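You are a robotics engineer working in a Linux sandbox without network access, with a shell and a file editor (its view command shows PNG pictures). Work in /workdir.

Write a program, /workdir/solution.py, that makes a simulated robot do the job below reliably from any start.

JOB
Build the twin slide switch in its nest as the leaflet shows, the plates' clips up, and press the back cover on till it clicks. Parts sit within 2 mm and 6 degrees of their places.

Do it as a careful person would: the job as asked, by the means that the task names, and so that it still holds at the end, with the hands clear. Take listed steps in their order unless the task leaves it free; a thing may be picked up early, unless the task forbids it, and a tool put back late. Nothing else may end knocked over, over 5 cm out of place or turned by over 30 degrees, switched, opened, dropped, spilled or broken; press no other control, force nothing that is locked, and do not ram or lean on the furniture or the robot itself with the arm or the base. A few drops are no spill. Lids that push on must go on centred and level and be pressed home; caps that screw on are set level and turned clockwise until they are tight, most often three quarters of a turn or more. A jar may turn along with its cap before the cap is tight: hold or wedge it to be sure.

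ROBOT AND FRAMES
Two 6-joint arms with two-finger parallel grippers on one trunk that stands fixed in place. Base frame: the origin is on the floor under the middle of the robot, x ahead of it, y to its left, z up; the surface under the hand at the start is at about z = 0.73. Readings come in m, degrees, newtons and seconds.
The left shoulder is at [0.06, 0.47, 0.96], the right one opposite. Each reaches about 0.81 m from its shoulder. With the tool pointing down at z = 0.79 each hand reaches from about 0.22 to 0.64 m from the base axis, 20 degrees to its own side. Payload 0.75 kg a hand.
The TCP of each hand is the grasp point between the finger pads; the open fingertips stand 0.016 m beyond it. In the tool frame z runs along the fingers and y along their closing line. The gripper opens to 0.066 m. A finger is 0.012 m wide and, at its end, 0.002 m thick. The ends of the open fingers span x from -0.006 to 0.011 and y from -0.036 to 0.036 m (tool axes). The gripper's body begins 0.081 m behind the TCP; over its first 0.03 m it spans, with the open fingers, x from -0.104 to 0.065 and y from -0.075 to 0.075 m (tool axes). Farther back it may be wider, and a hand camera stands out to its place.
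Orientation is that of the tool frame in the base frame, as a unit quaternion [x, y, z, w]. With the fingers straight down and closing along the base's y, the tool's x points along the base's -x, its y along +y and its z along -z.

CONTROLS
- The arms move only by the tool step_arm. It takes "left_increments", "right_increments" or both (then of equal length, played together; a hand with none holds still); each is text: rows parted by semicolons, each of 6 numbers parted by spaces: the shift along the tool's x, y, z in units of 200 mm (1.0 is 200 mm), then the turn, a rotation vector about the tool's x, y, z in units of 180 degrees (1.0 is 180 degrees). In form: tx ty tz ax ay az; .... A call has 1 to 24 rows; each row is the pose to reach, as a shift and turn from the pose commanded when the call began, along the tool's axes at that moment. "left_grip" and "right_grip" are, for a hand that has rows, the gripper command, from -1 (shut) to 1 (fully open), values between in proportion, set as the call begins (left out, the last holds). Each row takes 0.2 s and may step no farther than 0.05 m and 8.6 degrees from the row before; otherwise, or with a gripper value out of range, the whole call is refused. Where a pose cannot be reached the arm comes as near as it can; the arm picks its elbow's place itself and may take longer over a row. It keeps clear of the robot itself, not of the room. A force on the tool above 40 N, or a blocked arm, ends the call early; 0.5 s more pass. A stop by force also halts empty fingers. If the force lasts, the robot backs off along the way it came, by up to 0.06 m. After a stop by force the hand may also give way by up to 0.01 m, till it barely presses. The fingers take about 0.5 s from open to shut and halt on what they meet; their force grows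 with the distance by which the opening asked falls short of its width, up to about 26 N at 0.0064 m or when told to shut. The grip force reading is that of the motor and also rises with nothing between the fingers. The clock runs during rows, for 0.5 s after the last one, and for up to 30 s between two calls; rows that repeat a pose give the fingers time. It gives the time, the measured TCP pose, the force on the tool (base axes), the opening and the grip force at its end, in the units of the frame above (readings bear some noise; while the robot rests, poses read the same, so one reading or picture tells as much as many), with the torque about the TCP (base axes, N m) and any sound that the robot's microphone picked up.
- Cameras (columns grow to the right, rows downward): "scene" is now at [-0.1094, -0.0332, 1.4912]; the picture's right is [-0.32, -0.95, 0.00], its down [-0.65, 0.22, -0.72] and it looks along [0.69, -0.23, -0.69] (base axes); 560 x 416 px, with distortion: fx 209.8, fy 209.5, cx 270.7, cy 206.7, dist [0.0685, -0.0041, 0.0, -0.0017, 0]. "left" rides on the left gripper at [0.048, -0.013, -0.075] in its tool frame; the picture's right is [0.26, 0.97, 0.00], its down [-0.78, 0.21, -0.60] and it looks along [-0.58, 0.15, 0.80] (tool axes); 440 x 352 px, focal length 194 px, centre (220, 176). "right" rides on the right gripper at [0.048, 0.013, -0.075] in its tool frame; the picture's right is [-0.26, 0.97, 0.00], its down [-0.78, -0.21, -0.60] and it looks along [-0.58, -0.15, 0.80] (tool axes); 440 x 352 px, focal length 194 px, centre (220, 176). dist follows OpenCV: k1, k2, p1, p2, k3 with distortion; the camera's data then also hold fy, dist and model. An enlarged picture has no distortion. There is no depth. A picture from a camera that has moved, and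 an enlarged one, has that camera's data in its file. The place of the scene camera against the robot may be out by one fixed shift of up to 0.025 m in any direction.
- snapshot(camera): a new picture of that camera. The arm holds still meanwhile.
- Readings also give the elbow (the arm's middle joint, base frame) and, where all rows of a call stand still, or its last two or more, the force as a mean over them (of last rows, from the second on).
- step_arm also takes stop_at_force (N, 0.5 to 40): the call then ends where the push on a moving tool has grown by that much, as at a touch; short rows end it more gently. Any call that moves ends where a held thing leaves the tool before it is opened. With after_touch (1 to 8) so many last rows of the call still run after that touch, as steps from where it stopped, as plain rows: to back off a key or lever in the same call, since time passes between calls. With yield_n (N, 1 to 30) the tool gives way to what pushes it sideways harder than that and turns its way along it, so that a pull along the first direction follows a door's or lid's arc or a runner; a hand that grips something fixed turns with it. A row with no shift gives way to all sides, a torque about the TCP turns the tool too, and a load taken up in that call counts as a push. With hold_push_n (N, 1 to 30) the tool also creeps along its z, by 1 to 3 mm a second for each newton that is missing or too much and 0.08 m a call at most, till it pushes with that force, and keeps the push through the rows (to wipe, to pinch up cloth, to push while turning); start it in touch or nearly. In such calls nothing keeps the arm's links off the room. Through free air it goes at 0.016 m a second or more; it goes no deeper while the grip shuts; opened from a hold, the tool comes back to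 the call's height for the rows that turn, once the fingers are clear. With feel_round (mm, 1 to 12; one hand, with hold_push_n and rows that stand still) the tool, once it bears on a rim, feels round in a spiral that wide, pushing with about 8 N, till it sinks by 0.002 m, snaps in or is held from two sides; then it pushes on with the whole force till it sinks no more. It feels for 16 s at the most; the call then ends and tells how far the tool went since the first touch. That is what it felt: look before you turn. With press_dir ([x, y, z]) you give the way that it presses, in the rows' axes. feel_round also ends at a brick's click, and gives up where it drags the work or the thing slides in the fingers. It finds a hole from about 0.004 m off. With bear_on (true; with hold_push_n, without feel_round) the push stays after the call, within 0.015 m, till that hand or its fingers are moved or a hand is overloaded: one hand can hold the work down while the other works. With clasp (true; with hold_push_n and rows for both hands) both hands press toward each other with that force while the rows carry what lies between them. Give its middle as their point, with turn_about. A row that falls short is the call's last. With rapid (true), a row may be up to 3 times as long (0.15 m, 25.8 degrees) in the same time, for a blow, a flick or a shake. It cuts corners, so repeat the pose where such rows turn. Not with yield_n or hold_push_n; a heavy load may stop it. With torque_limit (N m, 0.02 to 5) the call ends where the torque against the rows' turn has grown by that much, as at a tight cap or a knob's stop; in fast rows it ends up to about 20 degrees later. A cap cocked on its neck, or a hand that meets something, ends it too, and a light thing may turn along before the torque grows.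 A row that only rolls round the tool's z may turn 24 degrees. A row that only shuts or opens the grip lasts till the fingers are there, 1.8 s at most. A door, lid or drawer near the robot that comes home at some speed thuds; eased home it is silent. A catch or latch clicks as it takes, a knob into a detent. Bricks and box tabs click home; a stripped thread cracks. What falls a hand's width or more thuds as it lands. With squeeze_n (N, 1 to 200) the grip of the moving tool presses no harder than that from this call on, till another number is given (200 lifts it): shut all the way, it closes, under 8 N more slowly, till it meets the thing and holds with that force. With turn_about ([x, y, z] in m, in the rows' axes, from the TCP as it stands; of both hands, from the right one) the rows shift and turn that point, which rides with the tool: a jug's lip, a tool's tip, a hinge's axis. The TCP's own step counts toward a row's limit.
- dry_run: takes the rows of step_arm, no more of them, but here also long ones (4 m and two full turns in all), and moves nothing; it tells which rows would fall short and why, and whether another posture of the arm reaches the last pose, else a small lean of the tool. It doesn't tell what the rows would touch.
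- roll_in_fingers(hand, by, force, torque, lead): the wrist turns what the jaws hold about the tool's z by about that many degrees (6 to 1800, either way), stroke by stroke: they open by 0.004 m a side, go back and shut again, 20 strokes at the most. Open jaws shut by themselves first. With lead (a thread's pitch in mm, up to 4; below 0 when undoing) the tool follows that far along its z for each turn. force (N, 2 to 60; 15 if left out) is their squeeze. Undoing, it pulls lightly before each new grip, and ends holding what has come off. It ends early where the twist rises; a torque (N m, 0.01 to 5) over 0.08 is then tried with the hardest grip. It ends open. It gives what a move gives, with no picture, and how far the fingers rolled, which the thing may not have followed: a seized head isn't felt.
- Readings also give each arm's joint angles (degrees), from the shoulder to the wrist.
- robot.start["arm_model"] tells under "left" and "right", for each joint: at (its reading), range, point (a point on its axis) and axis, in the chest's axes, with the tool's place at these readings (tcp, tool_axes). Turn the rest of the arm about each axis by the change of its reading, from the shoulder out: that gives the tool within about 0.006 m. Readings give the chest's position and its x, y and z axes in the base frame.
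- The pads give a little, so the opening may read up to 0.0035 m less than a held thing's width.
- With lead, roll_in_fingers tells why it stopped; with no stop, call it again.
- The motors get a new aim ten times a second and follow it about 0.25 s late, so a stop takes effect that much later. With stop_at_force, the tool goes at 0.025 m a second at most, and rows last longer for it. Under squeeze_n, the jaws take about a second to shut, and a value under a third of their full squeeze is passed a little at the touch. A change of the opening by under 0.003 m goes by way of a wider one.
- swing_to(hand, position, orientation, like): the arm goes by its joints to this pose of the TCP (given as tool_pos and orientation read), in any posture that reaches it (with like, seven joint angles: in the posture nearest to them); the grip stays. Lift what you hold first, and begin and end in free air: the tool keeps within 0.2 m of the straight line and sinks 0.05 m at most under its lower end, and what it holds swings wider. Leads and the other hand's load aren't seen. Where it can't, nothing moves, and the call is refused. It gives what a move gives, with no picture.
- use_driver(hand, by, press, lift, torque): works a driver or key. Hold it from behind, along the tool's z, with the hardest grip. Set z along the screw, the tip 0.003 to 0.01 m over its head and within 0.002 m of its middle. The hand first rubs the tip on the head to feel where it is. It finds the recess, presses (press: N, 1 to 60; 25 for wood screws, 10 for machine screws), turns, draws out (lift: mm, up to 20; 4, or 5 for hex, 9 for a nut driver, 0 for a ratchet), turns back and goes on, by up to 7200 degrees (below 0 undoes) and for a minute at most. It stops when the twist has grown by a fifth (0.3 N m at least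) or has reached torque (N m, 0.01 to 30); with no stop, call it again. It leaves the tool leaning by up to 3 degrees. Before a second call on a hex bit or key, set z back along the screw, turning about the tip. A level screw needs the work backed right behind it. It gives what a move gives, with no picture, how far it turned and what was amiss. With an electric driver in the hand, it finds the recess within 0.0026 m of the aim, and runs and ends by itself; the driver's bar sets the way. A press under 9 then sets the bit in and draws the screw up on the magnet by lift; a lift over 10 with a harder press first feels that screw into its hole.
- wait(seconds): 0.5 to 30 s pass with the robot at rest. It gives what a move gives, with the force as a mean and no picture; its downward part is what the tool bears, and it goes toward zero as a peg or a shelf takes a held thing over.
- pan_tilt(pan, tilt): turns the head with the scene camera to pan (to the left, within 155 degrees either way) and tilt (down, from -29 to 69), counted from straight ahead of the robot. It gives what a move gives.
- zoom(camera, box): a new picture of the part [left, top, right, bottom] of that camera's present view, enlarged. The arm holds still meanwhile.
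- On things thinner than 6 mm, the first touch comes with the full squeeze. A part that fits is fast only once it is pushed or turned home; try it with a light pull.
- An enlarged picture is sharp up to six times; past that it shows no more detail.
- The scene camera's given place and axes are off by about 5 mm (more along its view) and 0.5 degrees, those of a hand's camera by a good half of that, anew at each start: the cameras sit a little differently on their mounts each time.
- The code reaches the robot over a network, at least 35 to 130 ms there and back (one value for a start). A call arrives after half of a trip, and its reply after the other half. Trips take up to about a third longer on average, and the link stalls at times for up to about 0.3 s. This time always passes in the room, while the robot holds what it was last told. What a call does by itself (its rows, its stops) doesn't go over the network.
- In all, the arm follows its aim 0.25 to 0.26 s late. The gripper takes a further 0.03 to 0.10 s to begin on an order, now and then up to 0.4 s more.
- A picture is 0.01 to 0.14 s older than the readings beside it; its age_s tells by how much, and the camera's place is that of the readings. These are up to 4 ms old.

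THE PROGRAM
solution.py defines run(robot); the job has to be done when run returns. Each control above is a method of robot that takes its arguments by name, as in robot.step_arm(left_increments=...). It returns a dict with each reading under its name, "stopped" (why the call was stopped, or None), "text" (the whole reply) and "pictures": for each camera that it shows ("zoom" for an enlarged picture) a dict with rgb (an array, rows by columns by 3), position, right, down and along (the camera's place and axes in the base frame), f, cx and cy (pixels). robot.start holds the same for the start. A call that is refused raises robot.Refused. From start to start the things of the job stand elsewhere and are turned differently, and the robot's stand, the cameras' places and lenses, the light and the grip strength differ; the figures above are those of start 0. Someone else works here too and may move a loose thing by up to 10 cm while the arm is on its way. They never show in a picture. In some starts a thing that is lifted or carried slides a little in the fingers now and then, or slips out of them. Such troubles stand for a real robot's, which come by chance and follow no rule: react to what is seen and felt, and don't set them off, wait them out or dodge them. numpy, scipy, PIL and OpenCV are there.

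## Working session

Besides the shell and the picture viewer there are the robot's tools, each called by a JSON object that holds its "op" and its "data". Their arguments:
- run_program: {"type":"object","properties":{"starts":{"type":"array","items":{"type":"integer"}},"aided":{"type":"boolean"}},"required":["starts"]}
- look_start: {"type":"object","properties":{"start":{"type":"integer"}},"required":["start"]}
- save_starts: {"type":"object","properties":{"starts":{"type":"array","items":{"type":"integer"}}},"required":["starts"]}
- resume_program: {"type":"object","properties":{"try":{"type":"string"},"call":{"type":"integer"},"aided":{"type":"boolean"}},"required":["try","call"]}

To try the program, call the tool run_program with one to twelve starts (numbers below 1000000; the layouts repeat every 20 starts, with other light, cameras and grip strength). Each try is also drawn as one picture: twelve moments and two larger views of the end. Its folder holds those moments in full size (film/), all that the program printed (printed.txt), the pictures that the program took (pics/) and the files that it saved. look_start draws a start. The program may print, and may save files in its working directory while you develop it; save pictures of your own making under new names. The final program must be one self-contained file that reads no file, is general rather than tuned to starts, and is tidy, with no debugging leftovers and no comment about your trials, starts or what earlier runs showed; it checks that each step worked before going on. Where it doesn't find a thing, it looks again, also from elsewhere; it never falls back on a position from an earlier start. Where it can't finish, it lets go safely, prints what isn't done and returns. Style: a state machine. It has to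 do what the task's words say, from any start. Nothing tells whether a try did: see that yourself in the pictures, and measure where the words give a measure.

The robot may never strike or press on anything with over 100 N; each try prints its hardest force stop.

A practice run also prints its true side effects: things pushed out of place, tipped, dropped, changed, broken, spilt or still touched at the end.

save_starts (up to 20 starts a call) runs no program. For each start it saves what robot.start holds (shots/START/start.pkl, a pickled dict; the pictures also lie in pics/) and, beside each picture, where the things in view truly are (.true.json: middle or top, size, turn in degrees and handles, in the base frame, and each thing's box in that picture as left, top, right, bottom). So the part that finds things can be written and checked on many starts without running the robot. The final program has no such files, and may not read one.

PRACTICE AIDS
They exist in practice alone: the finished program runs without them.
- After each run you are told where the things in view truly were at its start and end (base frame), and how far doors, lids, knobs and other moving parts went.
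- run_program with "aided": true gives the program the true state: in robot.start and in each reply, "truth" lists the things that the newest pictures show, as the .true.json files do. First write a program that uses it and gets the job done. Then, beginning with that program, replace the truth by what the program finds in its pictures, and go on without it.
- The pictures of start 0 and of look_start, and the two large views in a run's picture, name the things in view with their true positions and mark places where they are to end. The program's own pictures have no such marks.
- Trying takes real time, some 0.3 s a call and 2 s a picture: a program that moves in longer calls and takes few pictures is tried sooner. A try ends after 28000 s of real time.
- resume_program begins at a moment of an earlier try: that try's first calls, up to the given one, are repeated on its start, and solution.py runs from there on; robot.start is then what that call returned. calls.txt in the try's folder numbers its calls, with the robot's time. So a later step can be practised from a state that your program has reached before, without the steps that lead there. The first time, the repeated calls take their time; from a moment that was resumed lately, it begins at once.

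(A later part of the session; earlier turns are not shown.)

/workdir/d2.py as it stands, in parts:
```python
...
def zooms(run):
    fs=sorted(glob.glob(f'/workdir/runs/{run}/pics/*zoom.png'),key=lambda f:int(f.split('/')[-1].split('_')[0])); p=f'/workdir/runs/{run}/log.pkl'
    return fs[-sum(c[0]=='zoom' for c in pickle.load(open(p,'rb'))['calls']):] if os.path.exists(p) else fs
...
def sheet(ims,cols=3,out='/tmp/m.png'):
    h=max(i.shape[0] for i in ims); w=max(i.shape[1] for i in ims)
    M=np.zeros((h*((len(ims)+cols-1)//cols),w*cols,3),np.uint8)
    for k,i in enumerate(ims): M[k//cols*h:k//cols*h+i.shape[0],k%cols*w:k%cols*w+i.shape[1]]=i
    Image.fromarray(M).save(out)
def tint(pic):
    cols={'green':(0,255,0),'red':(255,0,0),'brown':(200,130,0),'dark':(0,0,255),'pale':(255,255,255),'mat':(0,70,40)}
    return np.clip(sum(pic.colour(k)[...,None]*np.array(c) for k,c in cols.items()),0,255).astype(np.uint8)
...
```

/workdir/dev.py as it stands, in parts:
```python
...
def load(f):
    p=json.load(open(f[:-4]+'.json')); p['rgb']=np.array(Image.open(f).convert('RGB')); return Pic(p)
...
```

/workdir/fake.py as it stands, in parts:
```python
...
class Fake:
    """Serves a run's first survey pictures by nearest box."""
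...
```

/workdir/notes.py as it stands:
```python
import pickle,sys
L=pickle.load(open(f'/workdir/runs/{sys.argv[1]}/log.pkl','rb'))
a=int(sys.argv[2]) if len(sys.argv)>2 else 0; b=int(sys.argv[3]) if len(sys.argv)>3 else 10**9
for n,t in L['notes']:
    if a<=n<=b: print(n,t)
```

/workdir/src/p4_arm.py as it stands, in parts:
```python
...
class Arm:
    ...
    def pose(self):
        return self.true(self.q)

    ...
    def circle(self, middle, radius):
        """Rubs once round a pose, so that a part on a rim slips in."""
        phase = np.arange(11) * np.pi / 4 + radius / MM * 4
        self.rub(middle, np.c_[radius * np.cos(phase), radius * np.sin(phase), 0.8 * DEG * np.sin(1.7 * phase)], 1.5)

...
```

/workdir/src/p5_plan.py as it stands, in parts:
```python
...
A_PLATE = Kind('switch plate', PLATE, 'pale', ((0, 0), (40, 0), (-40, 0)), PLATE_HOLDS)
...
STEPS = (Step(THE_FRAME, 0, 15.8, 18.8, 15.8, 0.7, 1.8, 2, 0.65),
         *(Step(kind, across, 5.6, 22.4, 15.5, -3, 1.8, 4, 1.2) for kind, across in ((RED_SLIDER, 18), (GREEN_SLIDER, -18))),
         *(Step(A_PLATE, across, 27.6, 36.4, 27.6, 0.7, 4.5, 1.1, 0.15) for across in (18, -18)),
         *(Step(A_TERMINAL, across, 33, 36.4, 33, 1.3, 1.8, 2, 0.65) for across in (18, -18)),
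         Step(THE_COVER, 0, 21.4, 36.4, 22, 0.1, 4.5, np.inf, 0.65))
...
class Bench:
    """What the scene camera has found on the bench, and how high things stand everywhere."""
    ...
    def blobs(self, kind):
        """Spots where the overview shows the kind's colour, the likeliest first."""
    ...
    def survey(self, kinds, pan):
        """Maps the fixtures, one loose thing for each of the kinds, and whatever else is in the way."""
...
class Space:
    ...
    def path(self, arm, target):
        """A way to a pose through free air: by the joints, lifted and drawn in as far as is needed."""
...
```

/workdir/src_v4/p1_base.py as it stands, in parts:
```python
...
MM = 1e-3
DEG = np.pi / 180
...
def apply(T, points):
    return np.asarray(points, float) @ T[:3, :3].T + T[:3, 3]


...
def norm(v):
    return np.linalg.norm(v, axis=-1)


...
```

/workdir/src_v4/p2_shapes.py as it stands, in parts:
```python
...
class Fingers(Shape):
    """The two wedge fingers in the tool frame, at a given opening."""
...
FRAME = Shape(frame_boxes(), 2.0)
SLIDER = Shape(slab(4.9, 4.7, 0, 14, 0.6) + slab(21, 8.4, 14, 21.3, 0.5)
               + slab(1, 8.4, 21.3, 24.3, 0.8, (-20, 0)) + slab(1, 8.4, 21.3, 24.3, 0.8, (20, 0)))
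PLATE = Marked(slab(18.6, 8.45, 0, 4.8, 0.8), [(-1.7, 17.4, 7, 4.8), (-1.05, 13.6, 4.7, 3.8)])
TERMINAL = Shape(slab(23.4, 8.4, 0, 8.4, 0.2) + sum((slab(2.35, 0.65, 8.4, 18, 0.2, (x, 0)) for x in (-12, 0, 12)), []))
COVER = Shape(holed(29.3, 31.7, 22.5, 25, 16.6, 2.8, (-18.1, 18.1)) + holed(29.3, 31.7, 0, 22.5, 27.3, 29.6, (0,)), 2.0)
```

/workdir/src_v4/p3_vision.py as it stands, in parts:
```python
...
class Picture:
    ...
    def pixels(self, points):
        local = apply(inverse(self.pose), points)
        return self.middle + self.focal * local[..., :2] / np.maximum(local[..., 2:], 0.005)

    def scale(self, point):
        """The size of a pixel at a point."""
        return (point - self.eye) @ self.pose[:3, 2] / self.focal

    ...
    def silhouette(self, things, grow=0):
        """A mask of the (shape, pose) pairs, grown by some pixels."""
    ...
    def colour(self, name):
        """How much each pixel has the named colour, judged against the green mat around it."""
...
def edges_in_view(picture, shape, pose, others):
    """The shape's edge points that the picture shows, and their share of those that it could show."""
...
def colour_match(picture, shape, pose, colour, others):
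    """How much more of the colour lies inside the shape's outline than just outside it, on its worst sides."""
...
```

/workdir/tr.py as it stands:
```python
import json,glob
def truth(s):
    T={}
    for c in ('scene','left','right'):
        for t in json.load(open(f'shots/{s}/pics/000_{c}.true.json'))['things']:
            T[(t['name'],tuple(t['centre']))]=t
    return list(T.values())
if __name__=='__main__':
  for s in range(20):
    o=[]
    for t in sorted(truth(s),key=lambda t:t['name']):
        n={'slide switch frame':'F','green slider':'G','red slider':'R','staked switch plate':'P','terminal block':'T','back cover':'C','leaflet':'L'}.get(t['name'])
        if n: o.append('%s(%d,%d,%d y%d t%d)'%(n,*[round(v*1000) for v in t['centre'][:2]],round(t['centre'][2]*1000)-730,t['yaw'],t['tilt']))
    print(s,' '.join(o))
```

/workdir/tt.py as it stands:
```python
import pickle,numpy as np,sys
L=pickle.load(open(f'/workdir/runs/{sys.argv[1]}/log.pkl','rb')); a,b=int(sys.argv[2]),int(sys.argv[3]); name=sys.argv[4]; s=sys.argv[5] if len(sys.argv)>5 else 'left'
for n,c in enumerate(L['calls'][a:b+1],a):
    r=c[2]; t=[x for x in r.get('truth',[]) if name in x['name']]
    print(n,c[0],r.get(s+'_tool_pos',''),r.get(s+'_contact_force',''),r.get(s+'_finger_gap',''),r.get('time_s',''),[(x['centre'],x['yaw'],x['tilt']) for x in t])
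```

```bash
cd /workdir; export OMP_NUM_THREADS=1 OPENBLAS_NUM_THREADS=1; python3 notes.py 030_start1040 | awk '$1>=260 && $1<=312' | grep -vE "learn|bias|near |fixture|sink" | cut -c1-250; python3 tt.py 030_start1040 170 312 "switch plate" right | awk '{print}' | grep -E "zoom" | cut -c1-200 | sed -E 's/zoom +//' 
```

```text
260   frame q 0.64 [-0.35 -0.67 15.8   0.   -0.   -0.09]
260   SEATED switch plate q 0.77 [ 1.07 -0.16  0.03  0.    0.   -0.03]
260 CHOOSE t=466
260   part switch plate pick cost 24.6 right lean 15 (on part 55) width 37 open 49 q [  28.   61.   50.   -9.   57. -144.]
260 APPROACH t=466
266   located q 0.46 [ 635.1 -179.5  737.7] yaw -97 tilt 39 options 0.19/0.35 0.35/0.35 0.39/0.46
266   pick cost 15.6 right lean 24 (on part 15) width 37 open 49 q [  32.   60.   55.  -19.   47. -133.]
266 GRIP t=487
269   low look q 0.51 [ 1.96 -6.85 -0.25 -0.02 -0.17 -0.1 ]
271   lower_to miss [ 3.36  3.78 12.38  0.57 -1.14  0.37] q [  31.   58.   56.  -19.   46. -133.] travel [-0.25  2.7  -1.4   0.85 -0.87 -0.6 ]
272   HIGH [ 1.96  2.59  7.49  0.32 -0.71  0.37]
273 APPROACH t=499
276   located q 0.31 [ 646.6 -207.8  732.3] yaw 85 tilt 0 options 0.13/0.33 0.31/0.31 0.27/0.34
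276 SURVEY t=503
285   found nes[501  25 739] rac[ 505 -100  737] hol[506 257 738] fra[500  26 756] red[518  25 748] gre[482  26 748] swi[518  24 760] bac[307 -71 743] ter[ 605 -293  739] ter[485 150 739] swi[673 175 737]
285 CHOOSE t=514
285   part switch plate pick cost inf left lean 51 (on part 35) width 17 open 29 q [-31.  78.  24.  19. 126.  81.]
285 TROUBLE no hand can get at the switch plate
285 RECOVER t=514
287 SURVEY t=524
294   found nes[501  25 739] rac[ 505 -100  737] hol[506 257 738] fra[500  26 756] red[518  25 748] gre[482  26 748] swi[518  24 760] bac[307 -71 743] ter[ 605 -293  739] ter[485 150 739] swi[498 -89 743]
294 CHOOSE t=525
294   part switch plate pick cost 7.5 right lean 0 (on part 40) width 37 open 49 q [  42.   58.   53.    0.   69. -152.]
294 APPROACH t=525
298   located q 0.83 [494.  -90.8 742.9] yaw -78 tilt 40 options 0.63/0.70 -0.20/0.00 0.34/0.61 0.53/0.72 0.76/0.83 0.62/0.62 0.31/0.58
298   pick cost 7.9 right lean 1 (on part 40) width 37 open 49 q [  42.   58.   54.   -0.   68. -152.]
298 GRIP t=543
301   low look q 0.88 [-0.18 -0.03  0.16 -0.03 -0.04 -0.14]
303   lower_to miss [-0.4  -0.83  0.75  0.01  0.06 -0.31] q [  42.   57.   55.   -0.   68. -152.] travel [-0.25  2.73 -1.2   0.76 -0.87 -0.6 ]
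305   gap 35.8 of 37.2
305 LIFT t=556
308   in hand q 0.87 moved [ 0.07 -0.01  0.15 -0.17  0.09  0.33] gap 35.8
308 CARRY t=560
310 SET_DOWN t=570
312   in hand q 0.69 moved [-0.38  0.06 -0.03  0.07  0.12 -0.14] gap 35.7
170 [([0.484, -0.096, 0.742], -77.0, 34), ([0.519, -0.105, 0.746], -90.0, 0)]
173 [([0.484, -0.096, 0.742], -77.0, 34), ([0.519, -0.105, 0.746], -90.0, 0)]
179 [([0.484, -0.096, 0.742], -77.0, 34), ([0.519, -0.105, 0.746], -90.0, 0)]
190 [([0.484, -0.096, 0.742], -77.0, 34), ([0.519, -0.105, 0.746], -90.0, 0)]
196 [([0.484, -0.096, 0.742], -77.0, 34), ([0.519, -0.105, 0.746], -90.0, 0)]
199 [([0.484, -0.096, 0.742], -77.0, 34), ([0.519, -0.105, 0.746], -90.0, 0)]
206 [([0.484, -0.096, 0.742], -77.0, 34), ([0.519, -0.105, 0.804], -90.0, 2)]
209 [([0.484, -0.096, 0.742], -77.0, 34), ([0.328, 0.018, 0.763], -89.0, 2)]
222 [([0.484, -0.096, 0.742], -77.0, 34), ([0.329, 0.02, 0.732], -92.0, 0)]
225 [([0.484, -0.096, 0.742], -77.0, 34), ([0.329, 0.02, 0.732], -92.0, 0)]
232 [([0.484, -0.096, 0.742], -77.0, 34), ([0.329, 0.02, 0.79], -92.0, 0)]
235 [([0.484, -0.096, 0.742], -77.0, 34), ([0.508, 0.019, 0.792], -90.0, 0)]
241 [([0.484, -0.096, 0.742], -77.0, 34), ([0.51, 0.019, 0.772], -90.0, 0)]
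260 [([0.484, -0.096, 0.742], -77.0, 34), ([0.507, 0.019, 0.76], -90.0, 0)]
266 [([0.484, -0.096, 0.742], -77.0, 34), ([0.507, 0.019, 0.76], -90.0, 0)]
269 [([0.484, -0.096, 0.742], -77.0, 34), ([0.507, 0.019, 0.76], -90.0, 0)]
276 [([0.484, -0.096, 0.742], -77.0, 34), ([0.507, 0.019, 0.76], -90.0, 0)]
281 [([0.484, -0.096, 0.742], -77.0, 34), ([0.507, 0.019, 0.76], -90.0, 0)]
282 [([0.484, -0.096, 0.742], -77.0, 34), ([0.507, 0.019, 0.76], -90.0, 0)]
283 [([0.484, -0.096, 0.742], -77.0, 34), ([0.507, 0.019, 0.76], -90.0, 0)]
284 [([0.484, -0.096, 0.742], -77.0, 34), ([0.507, 0.019, 0.76], -90.0, 0)]
285 [([0.484, -0.096, 0.742], -77.0, 34), ([0.507, 0.019, 0.76], -90.0, 0)]
290 [([0.484, -0.096, 0.742], -77.0, 34), ([0.507, 0.019, 0.76], -90.0, 0)]
291 [([0.484, -0.096, 0.742], -77.0, 34), ([0.507, 0.019, 0.76], -90.0, 0)]
292 [([0.484, -0.096, 0.742], -77.0, 34), ([0.507, 0.019, 0.76], -90.0, 0)]
293 [([0.484, -0.096, 0.742], -77.0, 34), ([0.507, 0.019, 0.76], -90.0, 0)]
294 [([0.484, -0.096, 0.742], -77.0, 34), ([0.507, 0.019, 0.76], -90.0, 0)]
298 [([0.484, -0.096, 0.742], -77.0, 34), ([0.507, 0.019, 0.76], -90.0, 0)]
301 [([0.484, -0.096, 0.742], -77.0, 34), ([0.507, 0.019, 0.76], -90.0, 0)]
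308 [([0.485, -0.096, 0.798], -78.0, 33), ([0.507, 0.019, 0.76], -90.0, 0)]
312 [([0.327, 0.022, 0.759], 31.0, 5), ([0.507, 0.019, 0.76], -90.0, 0)]
```

```bash
cd /workdir; export OMP_NUM_THREADS=1 OPENBLAS_NUM_THREADS=1; python3 notes.py 030_start1040 | grep found | cut -c1-230; python3 - <<'E'
import pickle
L=pickle.load(open('runs/030_start1040/log.pkl','rb'))
print([(n,c[1]) for n,c in enumerate(L['calls'][:22]) if c[0]=='zoom'])
E
W=560 python3 big.py 030_start1040 266 269 281 282 283 284
```

```text
19   found nes[502  26 739] rac[ 506 -102  737] hol[507 261 738] bac[307 -71 743] fra[378 181 740] ter[ 605 -293  739] ter[485 150 739] red[553 109 742] gre[589 253 738] swi[ 530 -102  746] swi[ 633 -201  737]
285   found nes[501  25 739] rac[ 505 -100  737] hol[506 257 738] fra[500  26 756] red[518  25 748] gre[482  26 748] swi[518  24 760] bac[307 -71 743] ter[ 605 -293  739] ter[485 150 739] swi[673 175 737]
294   found nes[501  25 739] rac[ 505 -100  737] hol[506 257 738] fra[500  26 756] red[518  25 748] gre[482  26 748] swi[518  24 760] bac[307 -71 743] ter[ 605 -293  739] ter[485 150 739] swi[498 -89 743]
[(3, {'camera': 'left', 'box': [58, 44, 369, 293]}), (6, {'camera': 'right', 'box': [72, 48, 380, 294]}), (13, {'camera': 'scene', 'box': [151, 120, 390, 298]}), (14, {'camera': 'scene', 'box': [198, 167, 292, 236]}), (15, {'camera': 'scene', 'box': [148, 167, 241, 236]}), (16, {'camera': 'scene', 'box': [299, 167, 393, 236]}), (17, {'camera': 'scene', 'box': [249, 167, 343, 236]}), (18, {'camera': 'scene', 'box': [253, 207, 347, 276]}), (19, {'camera': 'scene', 'box': [194, 207, 288, 276]})]
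```

View /tmp/m.png

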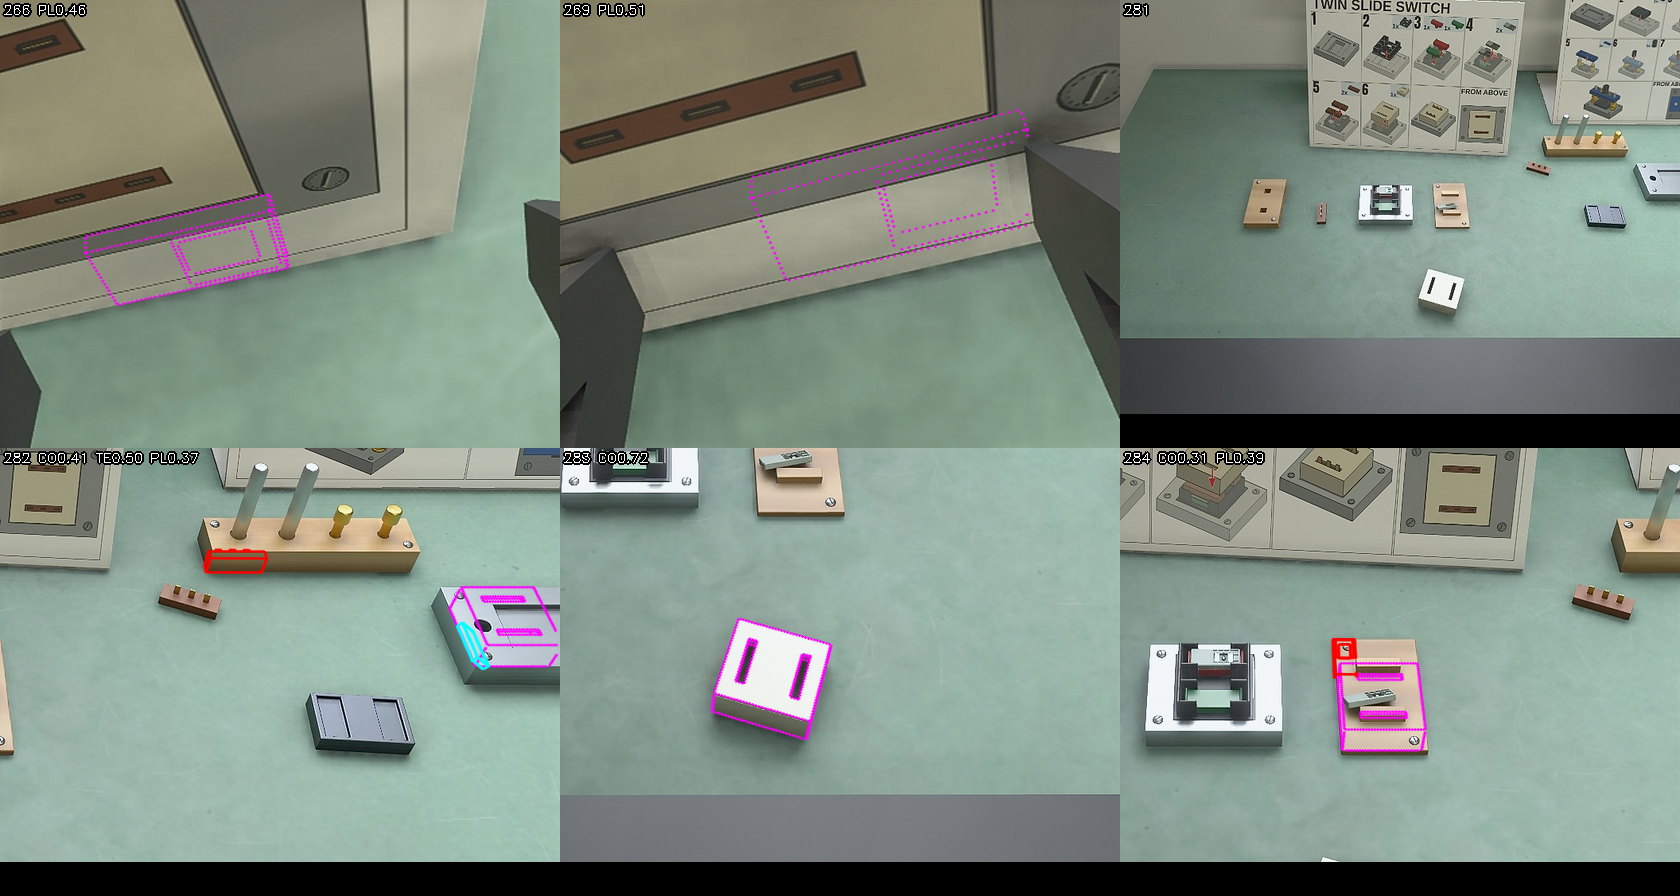

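```bash
cd /workdir; export OMP_NUM_THREADS=1 OPENBLAS_NUM_THREADS=1; cat t_sv.py; echo ------; cat t_sc.py; echo -----; cat fake.py; cat > a_.py <<'E'
import pickle,numpy as np,re,os,collections
D=collections.defaultdict(list)
for r in sorted(os.listdir('runs')):
    if r[:3] not in('027','028','029','030'): continue
    L=pickle.load(open(f'runs/{r}/log.pkl','rb')); part=''
    for n,t in L['notes']:
        if t.startswith('  part '): part=t.split()[1]
        m=re.match(r'  (located|low look) q (\S+)',t)
        if m: D[part,m.group(1)].append((float(m.group(2)),r[4+5:]+'@'+str(n)))
for k in sorted(D): v=sorted(D[k]); print(k,len(v),'med %.2f'%v[len(v)//2][0],' '.join('%.2f:%s'%x for x in v[:7]))
E
python3 a_.py
```

```text
import fake,d2
from fake import *
_s=d2.search; rec=[]
def S(pic,shape,*a,**k):
    r=_s(pic,shape,*a,**k); rec.append((pic,shape,r,colour_match(pic,shape,r.pose,a[0],a[4]))); return r
d2.search=S
ims=[]
for run in sys.argv[1:]:
    rec.clear(); t0=time.time(); B=Bench(Fake(run)); B.survey([s.kind for s in STEPS],0); T=truth(int(run.split('start')[1])%20)
    print(run,'%.1fs'%(time.time()-t0),len(B.things))
    used=[]
    for th in B.things:
        k=min((k for k,r in enumerate(rec) if r[1] is th.kind.shape and norm(apply(r[2].pose,r[1].centre)-th.centre)<.03),key=lambda k:-rec[k][2].quality+50*norm(apply(rec[k][2].pose,rec[k][1].centre)-th.centre)//1)
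        pic,shape,r,cm=rec[k]; t=min(T,key=lambda t:norm(t['centre']-th.centre)); c=th.centre
        false=[x[2].quality for x in rec if x[1] is shape and all(norm(apply(x[2].pose,shape.centre)-o.centre)>.03 for o in B.things if o.kind.shape is shape)]
        print('  %-12s q%.2f c%.2f false %.2f'%(th.kind.name[:12],r.quality,cm,max(false,default=0)),np.round(c*1000),'yaw %.0f tilt %.0f'%(np.arctan2(th.pose[1,0],th.pose[0,0])/DEG,np.arccos(min(1,th.pose[2,2]))/DEG), *((t['name'][:6],np.round((c-t['centre'])*1000),t['yaw'],t['tilt']) if norm(t['centre']-c)<.03 and th in B.loose else ()))
        u,v=(pic.pixels(c)*1.5).astype(int); im=np.pad(draw(pic,[(shape,r.pose)],1.5),((110,110),(110,110),(0,0)))[v+20:v+200,u+20:u+200]; ims.append(im)
    ims+=[ims[0]*0]*(-len(ims)%11)
sheet(ims,11)
------
import fake,d2
from fake import *
_s=d2.search; rec=[]
def S(pic,shape,*a,**k):
    r=_s(pic,shape,*a,**k); rec.append((pic,shape,r,colour_match(pic,shape,r.pose,a[0],a[4]))); return r
d2.search=S
only=os.environ.get('K','')
for run in sys.argv[1:]:
    rec.clear(); t0=time.time(); B=Bench(Fake(run)); B.survey([s.kind for s in STEPS],0); T=truth(int(run.split('start')[1])%20)
    o='%s %.0fs n%d'%(run,time.time()-t0,len(B.things))
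    off=np.median([th.centre-min(T,key=lambda t:norm(t['centre']-th.centre))['centre'] for th in B.loose],0)*[1,1,0]
    for th in B.things:
        k=min((k for k,r in enumerate(rec) if r[1] is th.kind.shape and norm(apply(r[2].pose,r[1].centre)-th.centre)<.03),key=lambda k:-rec[k][2].quality+50*norm(apply(rec[k][2].pose,rec[k][1].centre)-th.centre)//1)
        pic,shape,r,cm=rec[k]; c=th.centre-off; t=min(T,key=lambda t:norm(t['centre']-c))
        false=max([x[2].quality for x in rec if x[1] is shape and all(norm(apply(x[2].pose,shape.centre)-o.centre)>.03 for o in B.things if o.kind.shape is shape)],default=0)
        tilt=np.arccos(min(1,th.pose[2,2]))/DEG; yaw=np.arctan2(th.pose[1,0],th.pose[0,0])/DEG; e=(c-t['centre'])/MM
        bad=th in B.loose and (norm(e)>12 or abs(tilt-t['tilt'])>15 or abs((yaw-t['yaw']+90)%180-90)>15)
        if bad or r.quality<.55 or false>.45 or (only and only in th.kind.name):
            o+=' | %s q%.2f c%.2f f%.2f'%(th.kind.name[:7],r.quality,cm,false)
            if th in B.loose: o+=' e%s y%.0f t%.0f/%d%s'%(np.round(e).astype(int),(yaw-t['yaw']+180)%360-180,tilt,t['tilt'],' BAD'*bool(bad))
    print(o,flush=True)
-----
from d2 import *
class Fake:
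    """Serves a run's first survey pictures by nearest box."""
    def __init__(s,run):
        s.L=pickle.load(open(f'/workdir/runs/{run}/log.pkl','rb')); C=s.L['calls']
        s.start=dict(C[0][2],pictures={c:raw(f'/workdir/runs/{run}/pics/000_{c}.png') for c in('left','right','scene')})
        first=[n for n,c in enumerate(C) if c[0]=='snapshot'][0]; last=next((n for n,c in enumerate(C) if n>first and c[0]!='zoom'),len(C))
        s.z=[(np.array(C[n][1]['box']),f) for f,n in zip(zooms(run),[n for n,c in enumerate(C) if c[0]=='zoom']) if first<n<last]
        s.snap=sorted(glob.glob(f'/workdir/runs/{run}/pics/*scene.png'))[1]
    def pan_tilt(s,**k): pass
    def snapshot(s,**k): return {'pictures':{'scene':raw(s.snap)}}
    def zoom(s,camera,box): return {'pictures':{'zoom':raw(min(s.z,key=lambda z:norm(z[0]-box))[1])}}
('back', 'located') 74 med 0.87 0.02:11@324 0.06:4@318 0.53:18@373 0.57:37@372 0.69:4053@431 0.71:21@387 0.73:4@328
('back', 'low look') 42 med 0.90 0.01:4@314 0.79:4053@434 0.80:8078@405 0.83:4@331 0.84:1@383 0.84:3@384 0.84:4053@408
('frame', 'located') 42 med 0.79 0.13:3@68 0.19:2@41 0.46:32@75 0.73:12@39 0.76:19@69 0.76:21@41 0.76:36@41
('frame', 'low look') 40 med 0.71 0.58:32@78 0.63:21@44 0.65:36@71 0.67:15@44 0.67:3046@70 0.67:36@44 0.67:3@44
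('green', 'located') 104 med 0.83 0.55:4053@133 0.66:1040@109 0.72:0@110 0.77:25@158 0.78:7055@106 0.79:32@143 0.79:3@157
('green', 'low look') 44 med 0.79 0.66:0@139 0.68:0@113 0.68:1040@112 0.71:1040@138 0.71:19@169 0.72:37@116 0.72:4@108
('red', 'located') 44 med 0.88 0.02:36@108 0.06:15@72 0.50:36@123 0.74:7@77 0.75:3@121 0.76:32@106 0.78:15@111
('red', 'low look') 42 med 0.84 0.00:36@104 0.64:7@80 0.69:21@97 0.73:36@184 0.74:0@78 0.75:1@100 0.76:6064@96
('switch', 'located') 150 med 0.86 0.27:2@237 0.29:2@379 0.29:2@421 0.30:2@319 0.31:1040@276 0.32:2@259 0.32:2@272
('switch', 'low look') 120 med 0.88 0.51:1040@269 0.60:0@271 0.73:0@232 0.78:36@317 0.78:37@183 0.78:7055@246 0.79:17@179
('terminal', 'located') 74 med 0.87 0.51:36@441 0.76:37@301 0.77:19@314 0.77:39@335 0.78:19@351 0.78:37@337 0.79:29@315
('terminal', 'low look') 72 med 0.78 0.47:36@444 0.64:0@377 0.69:12@267 0.70:29@318 0.70:3@352 0.71:25@393 0.72:3@319
```

```bash
cd /workdir; export OMP_NUM_THREADS=1 OPENBLAS_NUM_THREADS=1; cat > multi.py <<'E'
# python3 multi.py RUN@tag ... : overlays from several runs (best-quality fit of each shape)
from d2 import *
def sh(n): return Fingers(n[1]) if isinstance(n,tuple) else globals()[n]
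ims=[]; W=int(os.environ.get('W',420)); G=float(os.environ.get('G',1.3))
for a in sys.argv[1:]:
    run,tag=a.split('@'); tag=int(tag); run=run if 'start' in run else run.replace('_','_start'); L=pickle.load(open(f'runs/{run}/log.pkl','rb'))
    Zs=dict(zip([n for n,c in enumerate(L['calls']) if c[0]=='zoom'],zooms(run)))
    pic=load(Zs[tag]); rs=[r for r in L['fits'] if r['tag']==tag]
    fits={str(r['shape']):r for r in (rs if os.environ.get('LAST') else sorted(rs,key=lambda r:r['q']))} if not os.environ.get('RAW') else {}
    im=(255*(pic.rgb/255.)**(1/G)).astype(np.uint8); s=W/im.shape[1]; im=cv2.resize(im,None,fx=s,fy=s,interpolation=cv2.INTER_CUBIC); txt=a[4:]
    for k,r in enumerate(fits.values()):
        pic.pose=r['cam']; others=[(sh(n),T) for n,T in r['others']]
        P,E,w,_=edges_in_view(pic,sh(r['shape']),r['pose'],others)
        for p in pic.pixels(apply(r['pose'],P)):
            cv2.circle(im,tuple((((p+.5)*s-.5)*16).astype(int)),10,[(255,0,255),(255,0,0),(0,255,255),(255,255,0)][k%4],-1,cv2.LINE_AA,4)
        txt+=' %s%.2f'%(str(r['shape'])[:2],r['q'])
    cv2.putText(im,txt,(3,14),0,.45,(0,0,0),3); cv2.putText(im,txt,(3,14),0,.45,(255,255,255),1); ims.append(im)
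if os.path.exists('/tmp/m.png'): os.remove('/tmp/m.png')
sheet(ims,min(len(ims),int(os.environ.get('C',1700//W))))
E
python3 multi.py 029_36@441 029_36@444 029_36@123 029_32@75 029_32@78 028_18@373 029_37@372 030_4053@133; K=switch python3 t_sc.py 030_start1040
```

```text
030_start1040 15s n11 | rack q0.83 c0.92 f0.58 | termina q0.91 c0.88 f0.48 e[ 0 -7  0] y0 t0/0 | termina q0.86 c0.78 f0.48 e[0 1 0] y180 t0/0 | switch  q0.73 c0.75 f0.55 e[-1 -4  0] y-3 t0/0 | switch  q0.56 c0.21 f0.55 e[29 85 -2] y-162 t40/0 BAD
```

View /tmp/m.png

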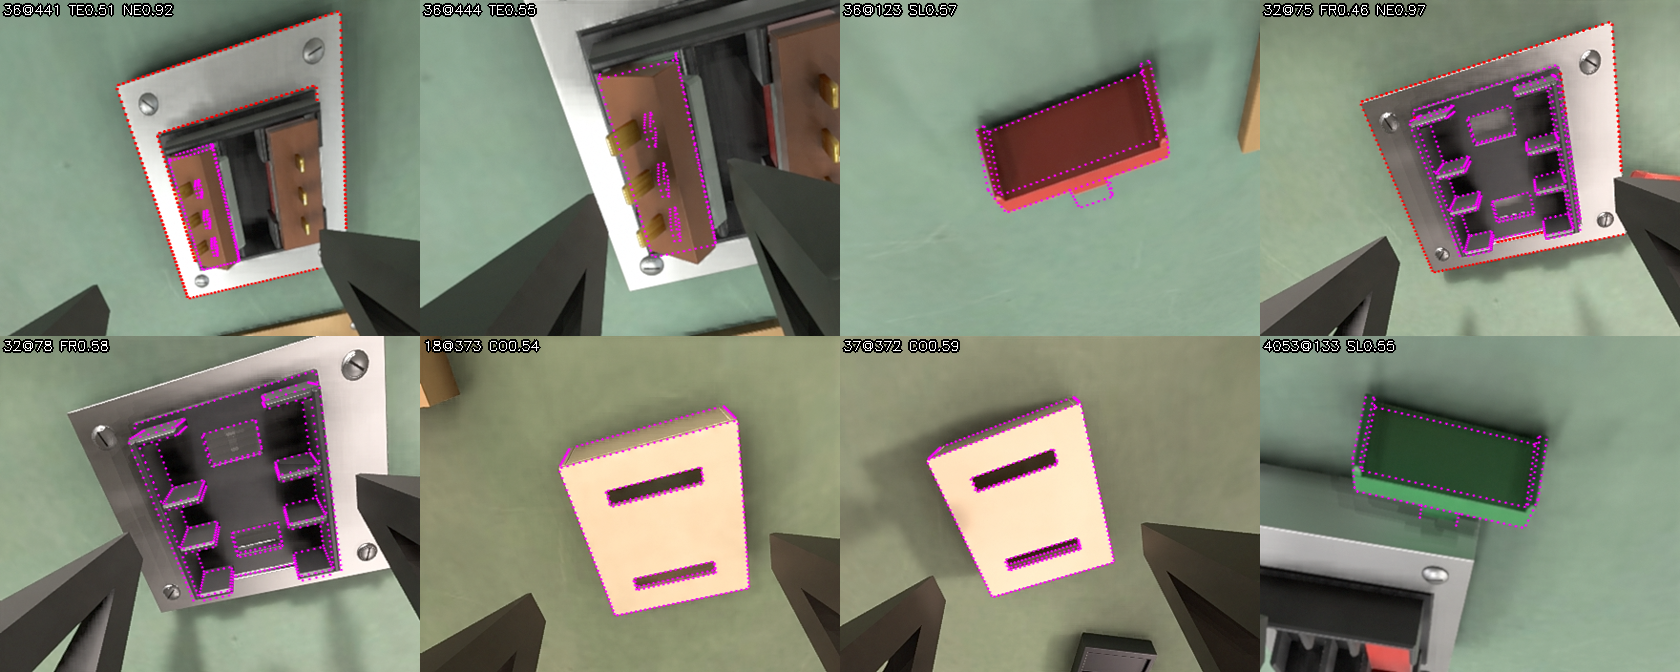

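```bash
cd /workdir; export OMP_NUM_THREADS=1 OPENBLAS_NUM_THREADS=1; cat > a_.py <<'E'
import fake,d2
from fake import *
_s=d2.search; rec=[]
def S(pic,shape,*a,**k):
    r=_s(pic,shape,*a,**k)
    if shape is PLATE: print(np.round(a[1][0][:3,3]/MM),'->',np.round(apply(r.pose,shape.centre)/MM),'q %.2f c %.2f seen %.2f'%(r.quality,colour_match(pic,shape,r.pose,a[0],a[4]),r.seen),'yaw %.0f tilt %.0f'%(np.arctan2(r.pose[1,0],r.pose[0,0])/DEG,np.arccos(min(1,r.pose[2,2]))/DEG)); rec.append((pic,r))
    return r
d2.search=S
B=Bench(Fake('030_start1040')); B.survey([s.kind for s in STEPS],0)
B.loose.pop(); print(B.blobs(A_PLATE)[:14]/MM)
pic=rec[0][0]; u,v=pic.pixels(np.array([.496,-.09,.742])).astype(int)
def crop(im): return cv2.resize(im[v-60:v+60,u-70:u+70].astype(np.uint8),None,fx=4,fy=4,interpolation=cv2.INTER_CUBIC)
o=B.overview; u2,v2=o.pixels(np.array([.496,-.09,.742])).astype(int)
c2=lambda im: cv2.resize(im[v2-24:v2+24,u2-28:u2+28].astype(np.uint8),None,fx=10,fy=10,interpolation=cv2.INTER_CUBIC)
sheet([crop(pic.rgb),crop(tint(pic)),c2(o.rgb),c2(tint(o))],2)
E
python3 a_.py
```

```text
[ 542. -106.  736.] -> [ 537. -103.  739.] q 0.73 c 0.75 seen 0.62 yaw -93 tilt 0
[500. -80. 736.] -> [498. -93. 743.] q 0.49 c 0.49 seen 1.00 yaw -78 tilt 40
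[ 474. -378.  730.] -> [ 483. -378.  732.] q 0.47 c 0.46 seen 1.00 yaw -180 tilt 0
[ 472. -422.  730.] -> [ 479. -425.  734.] q 0.35 c 0.12 seen 1.00 yaw 1 tilt 0
[ 542. -514.  730.] -> [ 553. -508.  737.] q 0.37 c 0.24 seen 1.00 yaw -180 tilt 40
[ 606. -514.  730.] -> [ 613. -524.  738.] q 0.39 c 0.26 seen 1.00 yaw -90 tilt 40
[ 640. -222.  730.] -> [ 632. -200.  738.] q 0.56 c 0.21 seen 1.00 yaw -95 tilt 40
[678. 184. 730.] -> [668. 164. 738.] q 0.55 c 0.19 seen 1.00 yaw -97 tilt 40
[500. -80. 736.] -> [498. -93. 743.] q 0.49 c 0.49 seen 1.00 yaw -78 tilt 40
[ 474. -378.  730.] -> [ 483. -378.  732.] q 0.47 c 0.46 seen 1.00 yaw -180 tilt 0
[ 472. -422.  730.] -> [ 479. -425.  734.] q 0.35 c 0.12 seen 1.00 yaw 1 tilt 0
[ 542. -514.  730.] -> [ 553. -508.  737.] q 0.37 c 0.24 seen 1.00 yaw -180 tilt 40
[ 606. -514.  730.] -> [ 613. -524.  738.] q 0.39 c 0.26 seen 1.00 yaw -90 tilt 40
[ 640. -222.  730.] -> [ 632. -200.  738.] q 0.56 c 0.21 seen 1.00 yaw -95 tilt 40
[678. 184. 730.] -> [668. 164. 738.] q 0.55 c 0.19 seen 1.00 yaw -97 tilt 40
[556. -78. 736.] -> [543. -93. 743.] q 0.30 c 0.00 seen 0.53 yaw -107 tilt 40
[[ 500.  -80.]
 [ 474. -378.]
 [ 472. -422.]
 [ 542. -514.]
 [ 606. -514.]
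 [ 640. -222.]
 [ 678.  184.]
 [ 556.  -78.]
 [ 460. -126.]
 [ 640. -164.]
 [ 702. -330.]
 [ 660.   36.]
 [ 668.  116.]
 [ 662.   56.]]
```

View /tmp/m.png

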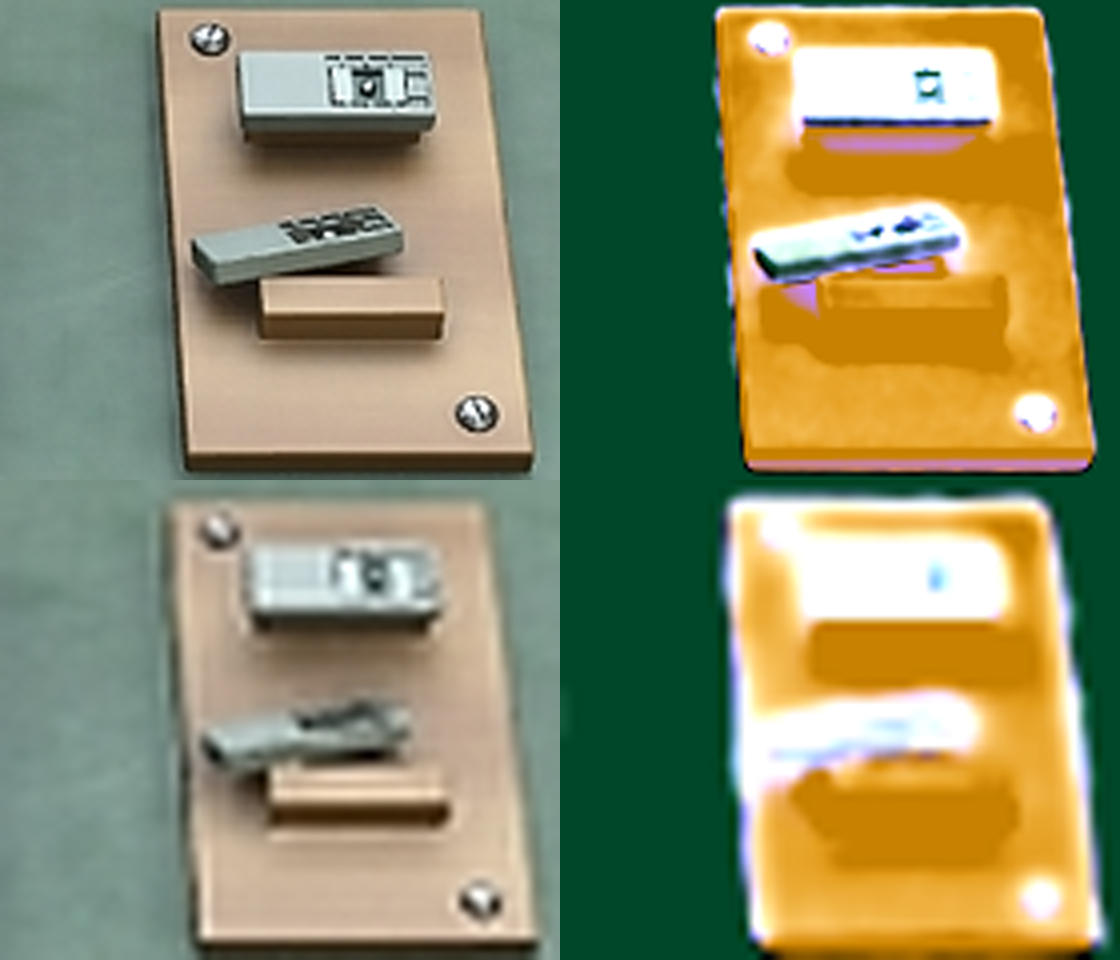

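```bash
cd /workdir; export OMP_NUM_THREADS=1 OPENBLAS_NUM_THREADS=1; cat > a_.py <<'E'
from d2 import *
import collections
def sh(n): return Fingers(n[1]) if isinstance(n,tuple) else globals()[n]
def isolation(picture, shape, pose, others):
    band = max(2 * MM / picture.scale(apply(pose, shape.centre)), 2)
    ring = picture.silhouette([(shape, pose)], 2.5 * band) & ~picture.silhouette([(shape, pose)], band)
    return np.maximum(picture.colour('mat'), picture.silhouette(others, band))[ring].sum() / max(ring.sum(), 1)
out=[]
for run in [r for r in sorted(os.listdir('runs')) if r[:3] in ('028','029','030')][int(sys.argv[1])::2]:
    L=pickle.load(open(f'runs/{run}/log.pkl','rb')); Zs=dict(zip([n for n,c in enumerate(L['calls']) if c[0]=='zoom'],zooms(run))); P={}
    best={}
    for r in L['fits']:
        if r['kind']!='search' or r['q']<.35: continue
        cam=L['calls'][r['tag']][1]['camera']; k=(r['tag'],r['shape'])+(tuple(np.round(r['pose'][:2,3]/.02)) if cam=='scene' else ())
        if r['shape']=='NEST' and cam!='scene' and r['tag']%5: continue
        if k not in best or r['q']>best[k]['q']: best[k]=r
    for r in best.values():
        if r['tag'] not in P: P={r['tag']:load(Zs[r['tag']])}
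        pic=P[r['tag']]; pic.pose=r['cam']; s=sh(r['shape']); c=apply(r['pose'],s.centre); call=L['calls'][r['tag']]
        nm=dict(FRAME='frame',SLIDER='slider',PLATE='switch plate',TERMINAL='terminal',COVER='cover').get(r['shape'])
        if nm: true=any(nm in t['name'] and norm((t['centre']-c)[:2])<.03 for t in call[2].get('truth',[]))
        else: true=r['q']>.62 or call[1]['camera']!='scene'
        out.append((r['shape'],call[1]['camera']=='scene',true,r['q'],isolation(pic,s,r['pose'],[(sh(n),T) for n,T in r['others']]),run[9:]+'@%d'%r['tag']))
pickle.dump(out,open(f'/tmp/iso{sys.argv[1]}.pkl','wb'))
E
python3 a_.py 0 & python3 a_.py 1; wait; cat > b_.py <<'E'
import pickle,collections,numpy as np
O=pickle.load(open('/tmp/iso0.pkl','rb'))+pickle.load(open('/tmp/iso1.pkl','rb')); D=collections.defaultdict(list)
for s,sc,t,q,i,w in O: D[s,'scene' if sc else 'hand',t].append((q,i,w))
for k in sorted(D):
    v=D[k]
    if k[2]: print(*k,len(v),'iso med %.2f'%np.median([x[1] for x in v]),'lowest:',' '.join('%.2f/%.2f:%s'%x for x in sorted(v,key=lambda x:x[1])[:4]))
    else: print(*k,len(v),'iso med %.2f'%np.median([x[1] for x in v]),'best:',' '.join('%.2f/%.2f:%s'%x for x in sorted(v,key=lambda x:-x[0]*(.5+.5*x[1]))[:4]))
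E
python3 b_.py
```

```text
COVER hand True 94 iso med 0.97 lowest: 0.54/0.00:18@373 0.59/0.00:37@372 0.58/0.02:18@376 0.63/0.06:37@375
COVER scene False 81 iso med 1.00 best: 0.50/0.91:37@16 0.46/1.00:5@176 0.45/1.00:5@267 0.45/1.00:5@137
COVER scene True 48 iso med 1.00 lowest: 0.65/0.99:32@16 0.92/0.99:11@331 0.72/1.00:1040@18 0.72/1.00:1040@283
FRAME hand True 60 iso med 1.00 lowest: 0.66/0.86:7055@45 0.78/0.98:7055@42 0.75/1.00:3046@70 0.72/1.00:36@71
FRAME scene True 43 iso med 1.00 lowest: 0.71/0.85:5@205 0.71/0.85:5@62 0.71/0.85:5@49 0.71/0.85:5@153
HOLDER hand True 24 iso med 0.97 lowest: 0.83/0.95:1040@26 0.85/0.95:39@26 0.85/0.96:16@27 0.84/0.96:19@27
HOLDER scene True 24 iso med 1.00 lowest: 0.96/0.67:7055@15 0.96/0.94:1040@15 0.87/0.94:29@15 0.87/0.94:5049@14
NEST hand True 135 iso med 1.00 lowest: 0.54/0.40:37@315 0.71/0.84:32@445 0.46/0.93:1040@740 0.74/0.95:3046@400
NEST scene False 7 iso med 0.96 best: 0.47/1.00:4053@14 0.43/0.95:5@16 0.43/0.96:8078@14 0.41/1.00:21@14
NEST scene True 25 iso med 0.99 lowest: 0.81/0.93:12@14 0.80/0.93:18@15 0.90/0.93:8078@15 0.71/0.93:5@14
PLATE hand False 2 iso med 0.40 best: 0.46/0.37:1040@266 0.39/0.43:1040@269
PLATE hand True 197 iso med 1.00 lowest: 0.72/0.79:37@156 0.79/0.79:37@153 0.77/0.81:37@150 0.54/0.96:39@208
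PLATE scene False 170 iso med 0.44 best: 0.58/0.54:19@14 0.57/0.57:7055@208 0.52/0.59:7055@17 0.52/0.59:7055@208
PLATE scene True 91 iso med 1.00 lowest: 0.77/0.95:7055@208 0.83/1.00:39@14 0.71/1.00:11@14 0.86/1.00:11@14
RACK hand True 81 iso med 1.00 lowest: 0.71/0.05:37@150 0.70/0.12:37@153 0.78/0.12:37@218 0.65/0.13:37@36
RACK scene False 69 iso med 0.72 best: 0.58/0.77:1040@16 0.58/0.78:17@16 0.57/0.80:4053@17 0.57/0.79:7055@16
RACK scene True 24 iso med 1.00 lowest: 0.88/0.95:11@14 0.84/0.97:19@14 0.83/0.97:39@14 0.90/0.97:12@14
SLIDER hand True 187 iso med 1.00 lowest: 0.54/0.90:1040@112 0.85/0.93:7055@106 0.80/0.93:25@161 0.77/0.94:25@158
SLIDER scene True 88 iso med 1.00 lowest: 0.49/0.91:36@117 0.74/0.93:5@59 0.73/0.93:5@137 0.72/0.93:5@267
TERMINAL hand True 112 iso med 1.00 lowest: 0.88/0.00:18@342 0.81/0.00:37@301 0.81/0.02:37@304 0.83/0.20:18@345
TERMINAL scene False 4 iso med 0.45 best: 0.50/0.45:1040@282 0.48/0.44:1040@16 0.48/0.40:1040@291 0.43/0.48:37@16
TERMINAL scene True 94 iso med 1.00 lowest: 0.92/1.00:11@14 0.89/1.00:11@17 0.92/1.00:16@16 0.92/1.00:16@15
```

```bash
cd /workdir; export OMP_NUM_THREADS=1 OPENBLAS_NUM_THREADS=1; cat > a_.py <<'E'
from d2 import *
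def sh(n): return Fingers(n[1]) if isinstance(n,tuple) else globals()[n]
for run in [r for r in sorted(os.listdir('runs')) if r[:3] in ('028','029','030')]:
    L=pickle.load(open(f'runs/{run}/log.pkl','rb')); Zs=dict(zip([n for n,c in enumerate(L['calls']) if c[0]=='zoom'],zooms(run))); T={'left':[],'right':[],'scene':[]}; seen=set()
    for r in L['fits']:
        if r['tag'] in seen or r['q']<.5 or isinstance(r['shape'],tuple): continue
        seen.add(r['tag']); cam=L['calls'][r['tag']][1]['camera']
        if len(T[cam])>5 and r['tag']%4: continue
        pic=load(Zs[r['tag']]); pic.pose=r['cam']; m=~pic.silhouette([(sh(n),P) for n,P in r['others']]+[(sh(r['shape']),r['pose'])],6)
        if m.mean()<.1: continue
        lg=np.log(pic.smooth[m]+8); T[cam].append(np.r_[np.median(lg.mean(1)),np.median(lg[:,0]-lg[:,1]),np.median(lg[:,2]-lg[:,1])])
    print(run[9:].ljust(5),' | '.join('%s L%.1f..%.1f a%.2f..%.2f b%.2f..%.2f'%(c[0],*np.percentile(v,[8,92],axis=0).T.ravel()) for c,v in T.items() if v).replace('0.','.'))
E
python3 a_.py
```

```text
11    l L4.6..4.8 a-.18..-.03 b-.18..-.15 | r L4.8..5.0 a-.2..-.18 b-.18..-.15 | s L4.6..4.9 a-.19..-.16 b-.16..-.13
12    l L4.5..4.7 a-.12..-.10 b-.21..-.19 | r L4.7..4.9 a-.19..-.16 b-.14..-.13 | s L4.7..5.0 a-.18..-.15 b-.16..-.14
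16    l L4.6..4.7 a-.19..-.17 b-.17..-.16 | r L4.5..4.8 a-.22..-.20 b-.16..-.13 | s L4.7..5.0 a-.21..-.17 b-.16..-.13
17    l L4.5..4.7 a-.22..-.18 b-.16..-.14 | r L4.5..4.6 a-.19..-.07 b-.21..-.16 | s L4.4..4.7 a-.13..-.08 b-.24..-.20
18    l L4.8..5.0 a-.18..-.14 b-.2..-.18 | r L4.8..5.0 a-.04...13 b-.34..-.26 | s L4.8..5.1 a-.17..-.11 b-.18..-.16
19    l L4.5..4.9 a-.16..-.15 b-.17..-.15 | r L4.7..4.9 a-.15..-.13 b-.16..-.13 | s L4.6..4.8 a-.2..-.16 b-.14..-.12
5     l L4.8..5.0 a-.21..-.21 b-.15..-.12 | r L4.8..5.0 a-.27..-.27 b-.12..-.11 | s L4.7..5.2 a-.19..-.14 b-.14..-.09
7     l L4.6..4.8 a-.15..-.08 b-.19..-.14 | r L4.7..4.9 a-.17..-.16 b-.14..-.13 | s L4.8..5.0 a-.17..-.15 b-.16..-.14
21    l L4.5..4.8 a-.17..-.14 b-.15..-.14 | r L4.7..4.8 a-.17...08 b-.28..-.14 | s L4.8..4.9 a-.19..-.16 b-.14..-.12
22    l L4.5..4.8 a-.15..-.12 b-.18..-.16 | r L4.5..4.7 a-.18..-.11 b-.21..-.16 | s L4.7..5.0 a-.17..-.14 b-.17..-.14
25    l L4.5..4.9 a-.28..-.25 b-.1..-.08 | r L4.6..4.8 a-.23..-.16 b-.13..-.11 | s L4.7..4.9 a-.23..-.21 b-.13..-.12
29    l L4.6..4.9 a-.22..-.19 b-.13..-.10 | r L4.4..4.7 a-.22..-.17 b-.12..-.10 | s L4.5..4.9 a-.19..-.15 b-.12..-.11
32    l L4.4..5.0 a-.13..-.10 b-.21..-.17 | r L4.7..5.1 a-.12..-.10 b-.2..-.18 | s L4.7..5.1 a-.17..-.17 b-.18..-.15
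36    l L4.6..4.8 a-.18..-.17 b-.2..-.18 | r L4.7..5.0 a-.21..-.18 b-.19..-.16 | s L4.8..5.0 a-.19..-.17 b-.2..-.17
37    l L4.5..4.9 a-.2..-.13 b-.17..-.16 | r L4.7..5.0 a-.02...26 b-.35..-.25 | s L4.6..5.0 a-.17..-.10 b-.2..-.18
39    l L4.6..5.0 a-.12..-.09 b-.28..-.25 | r L4.6..5.0 a-.24..-.21 b-.18..-.15 | s L4.8..5.0 a-.13..-.11 b-.23..-.21
1040  l L4.5..4.8 a-.24..-.21 b-.14..-.12 | r L4.7..5.0 a-.22..-.17 b-.16..-.13 | s L4.6..5.0 a-.21..-.19 b-.12..-.07
2041  l L4.7..5.0 a-.12..-.09 b-.22..-.19 | r L4.7..4.8 a-.18...03 b-.3..-.18 | s L4.8..5.0 a-.17..-.13 b-.19..-.17
3046  l L4.5..4.7 a-.2..-.17 b-.13..-.11 | r L4.3..4.5 a-.19..-.17 b-.09..-.07 | s L4.6..4.7 a-.2..-.18 b-.15..-.13
4053  l L4.6..4.9 a-.18..-.15 b-.17..-.15 | r L4.7..4.9 a-.16...25 b-.36..-.17 | s L4.7..5.0 a-.17..-.15 b-.18..-.17
5049  l L4.7..4.9 a-.2..-.19 b-.16..-.13 | r L4.7..4.7 a-.21..-.20 b-.16..-.16 | s L4.6..4.9 a-.18..-.14 b-.19..-.16
6064  l L4.8..5.0 a-.14..-.13 b-.25..-.23 | r L4.7..5.1 a-.14..-.11 b-.28..-.25 | s L4.8..5.1 a-.15..-.12 b-.25..-.23
7055  l L4.5..4.8 a-.16..-.14 b-.21..-.20 | r L4.6..4.8 a-.14..-.12 b-.25..-.23 | s L4.5..4.9 a-.14..-.06 b-.22..-.19
8078  l L4.6..4.9 a-.18..-.16 b-.2..-.19 | r L4.7..5.0 a-.18...03 b-.22..-.17 | s L4.8..5.1 a-.19..-.16 b-.18..-.14
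```

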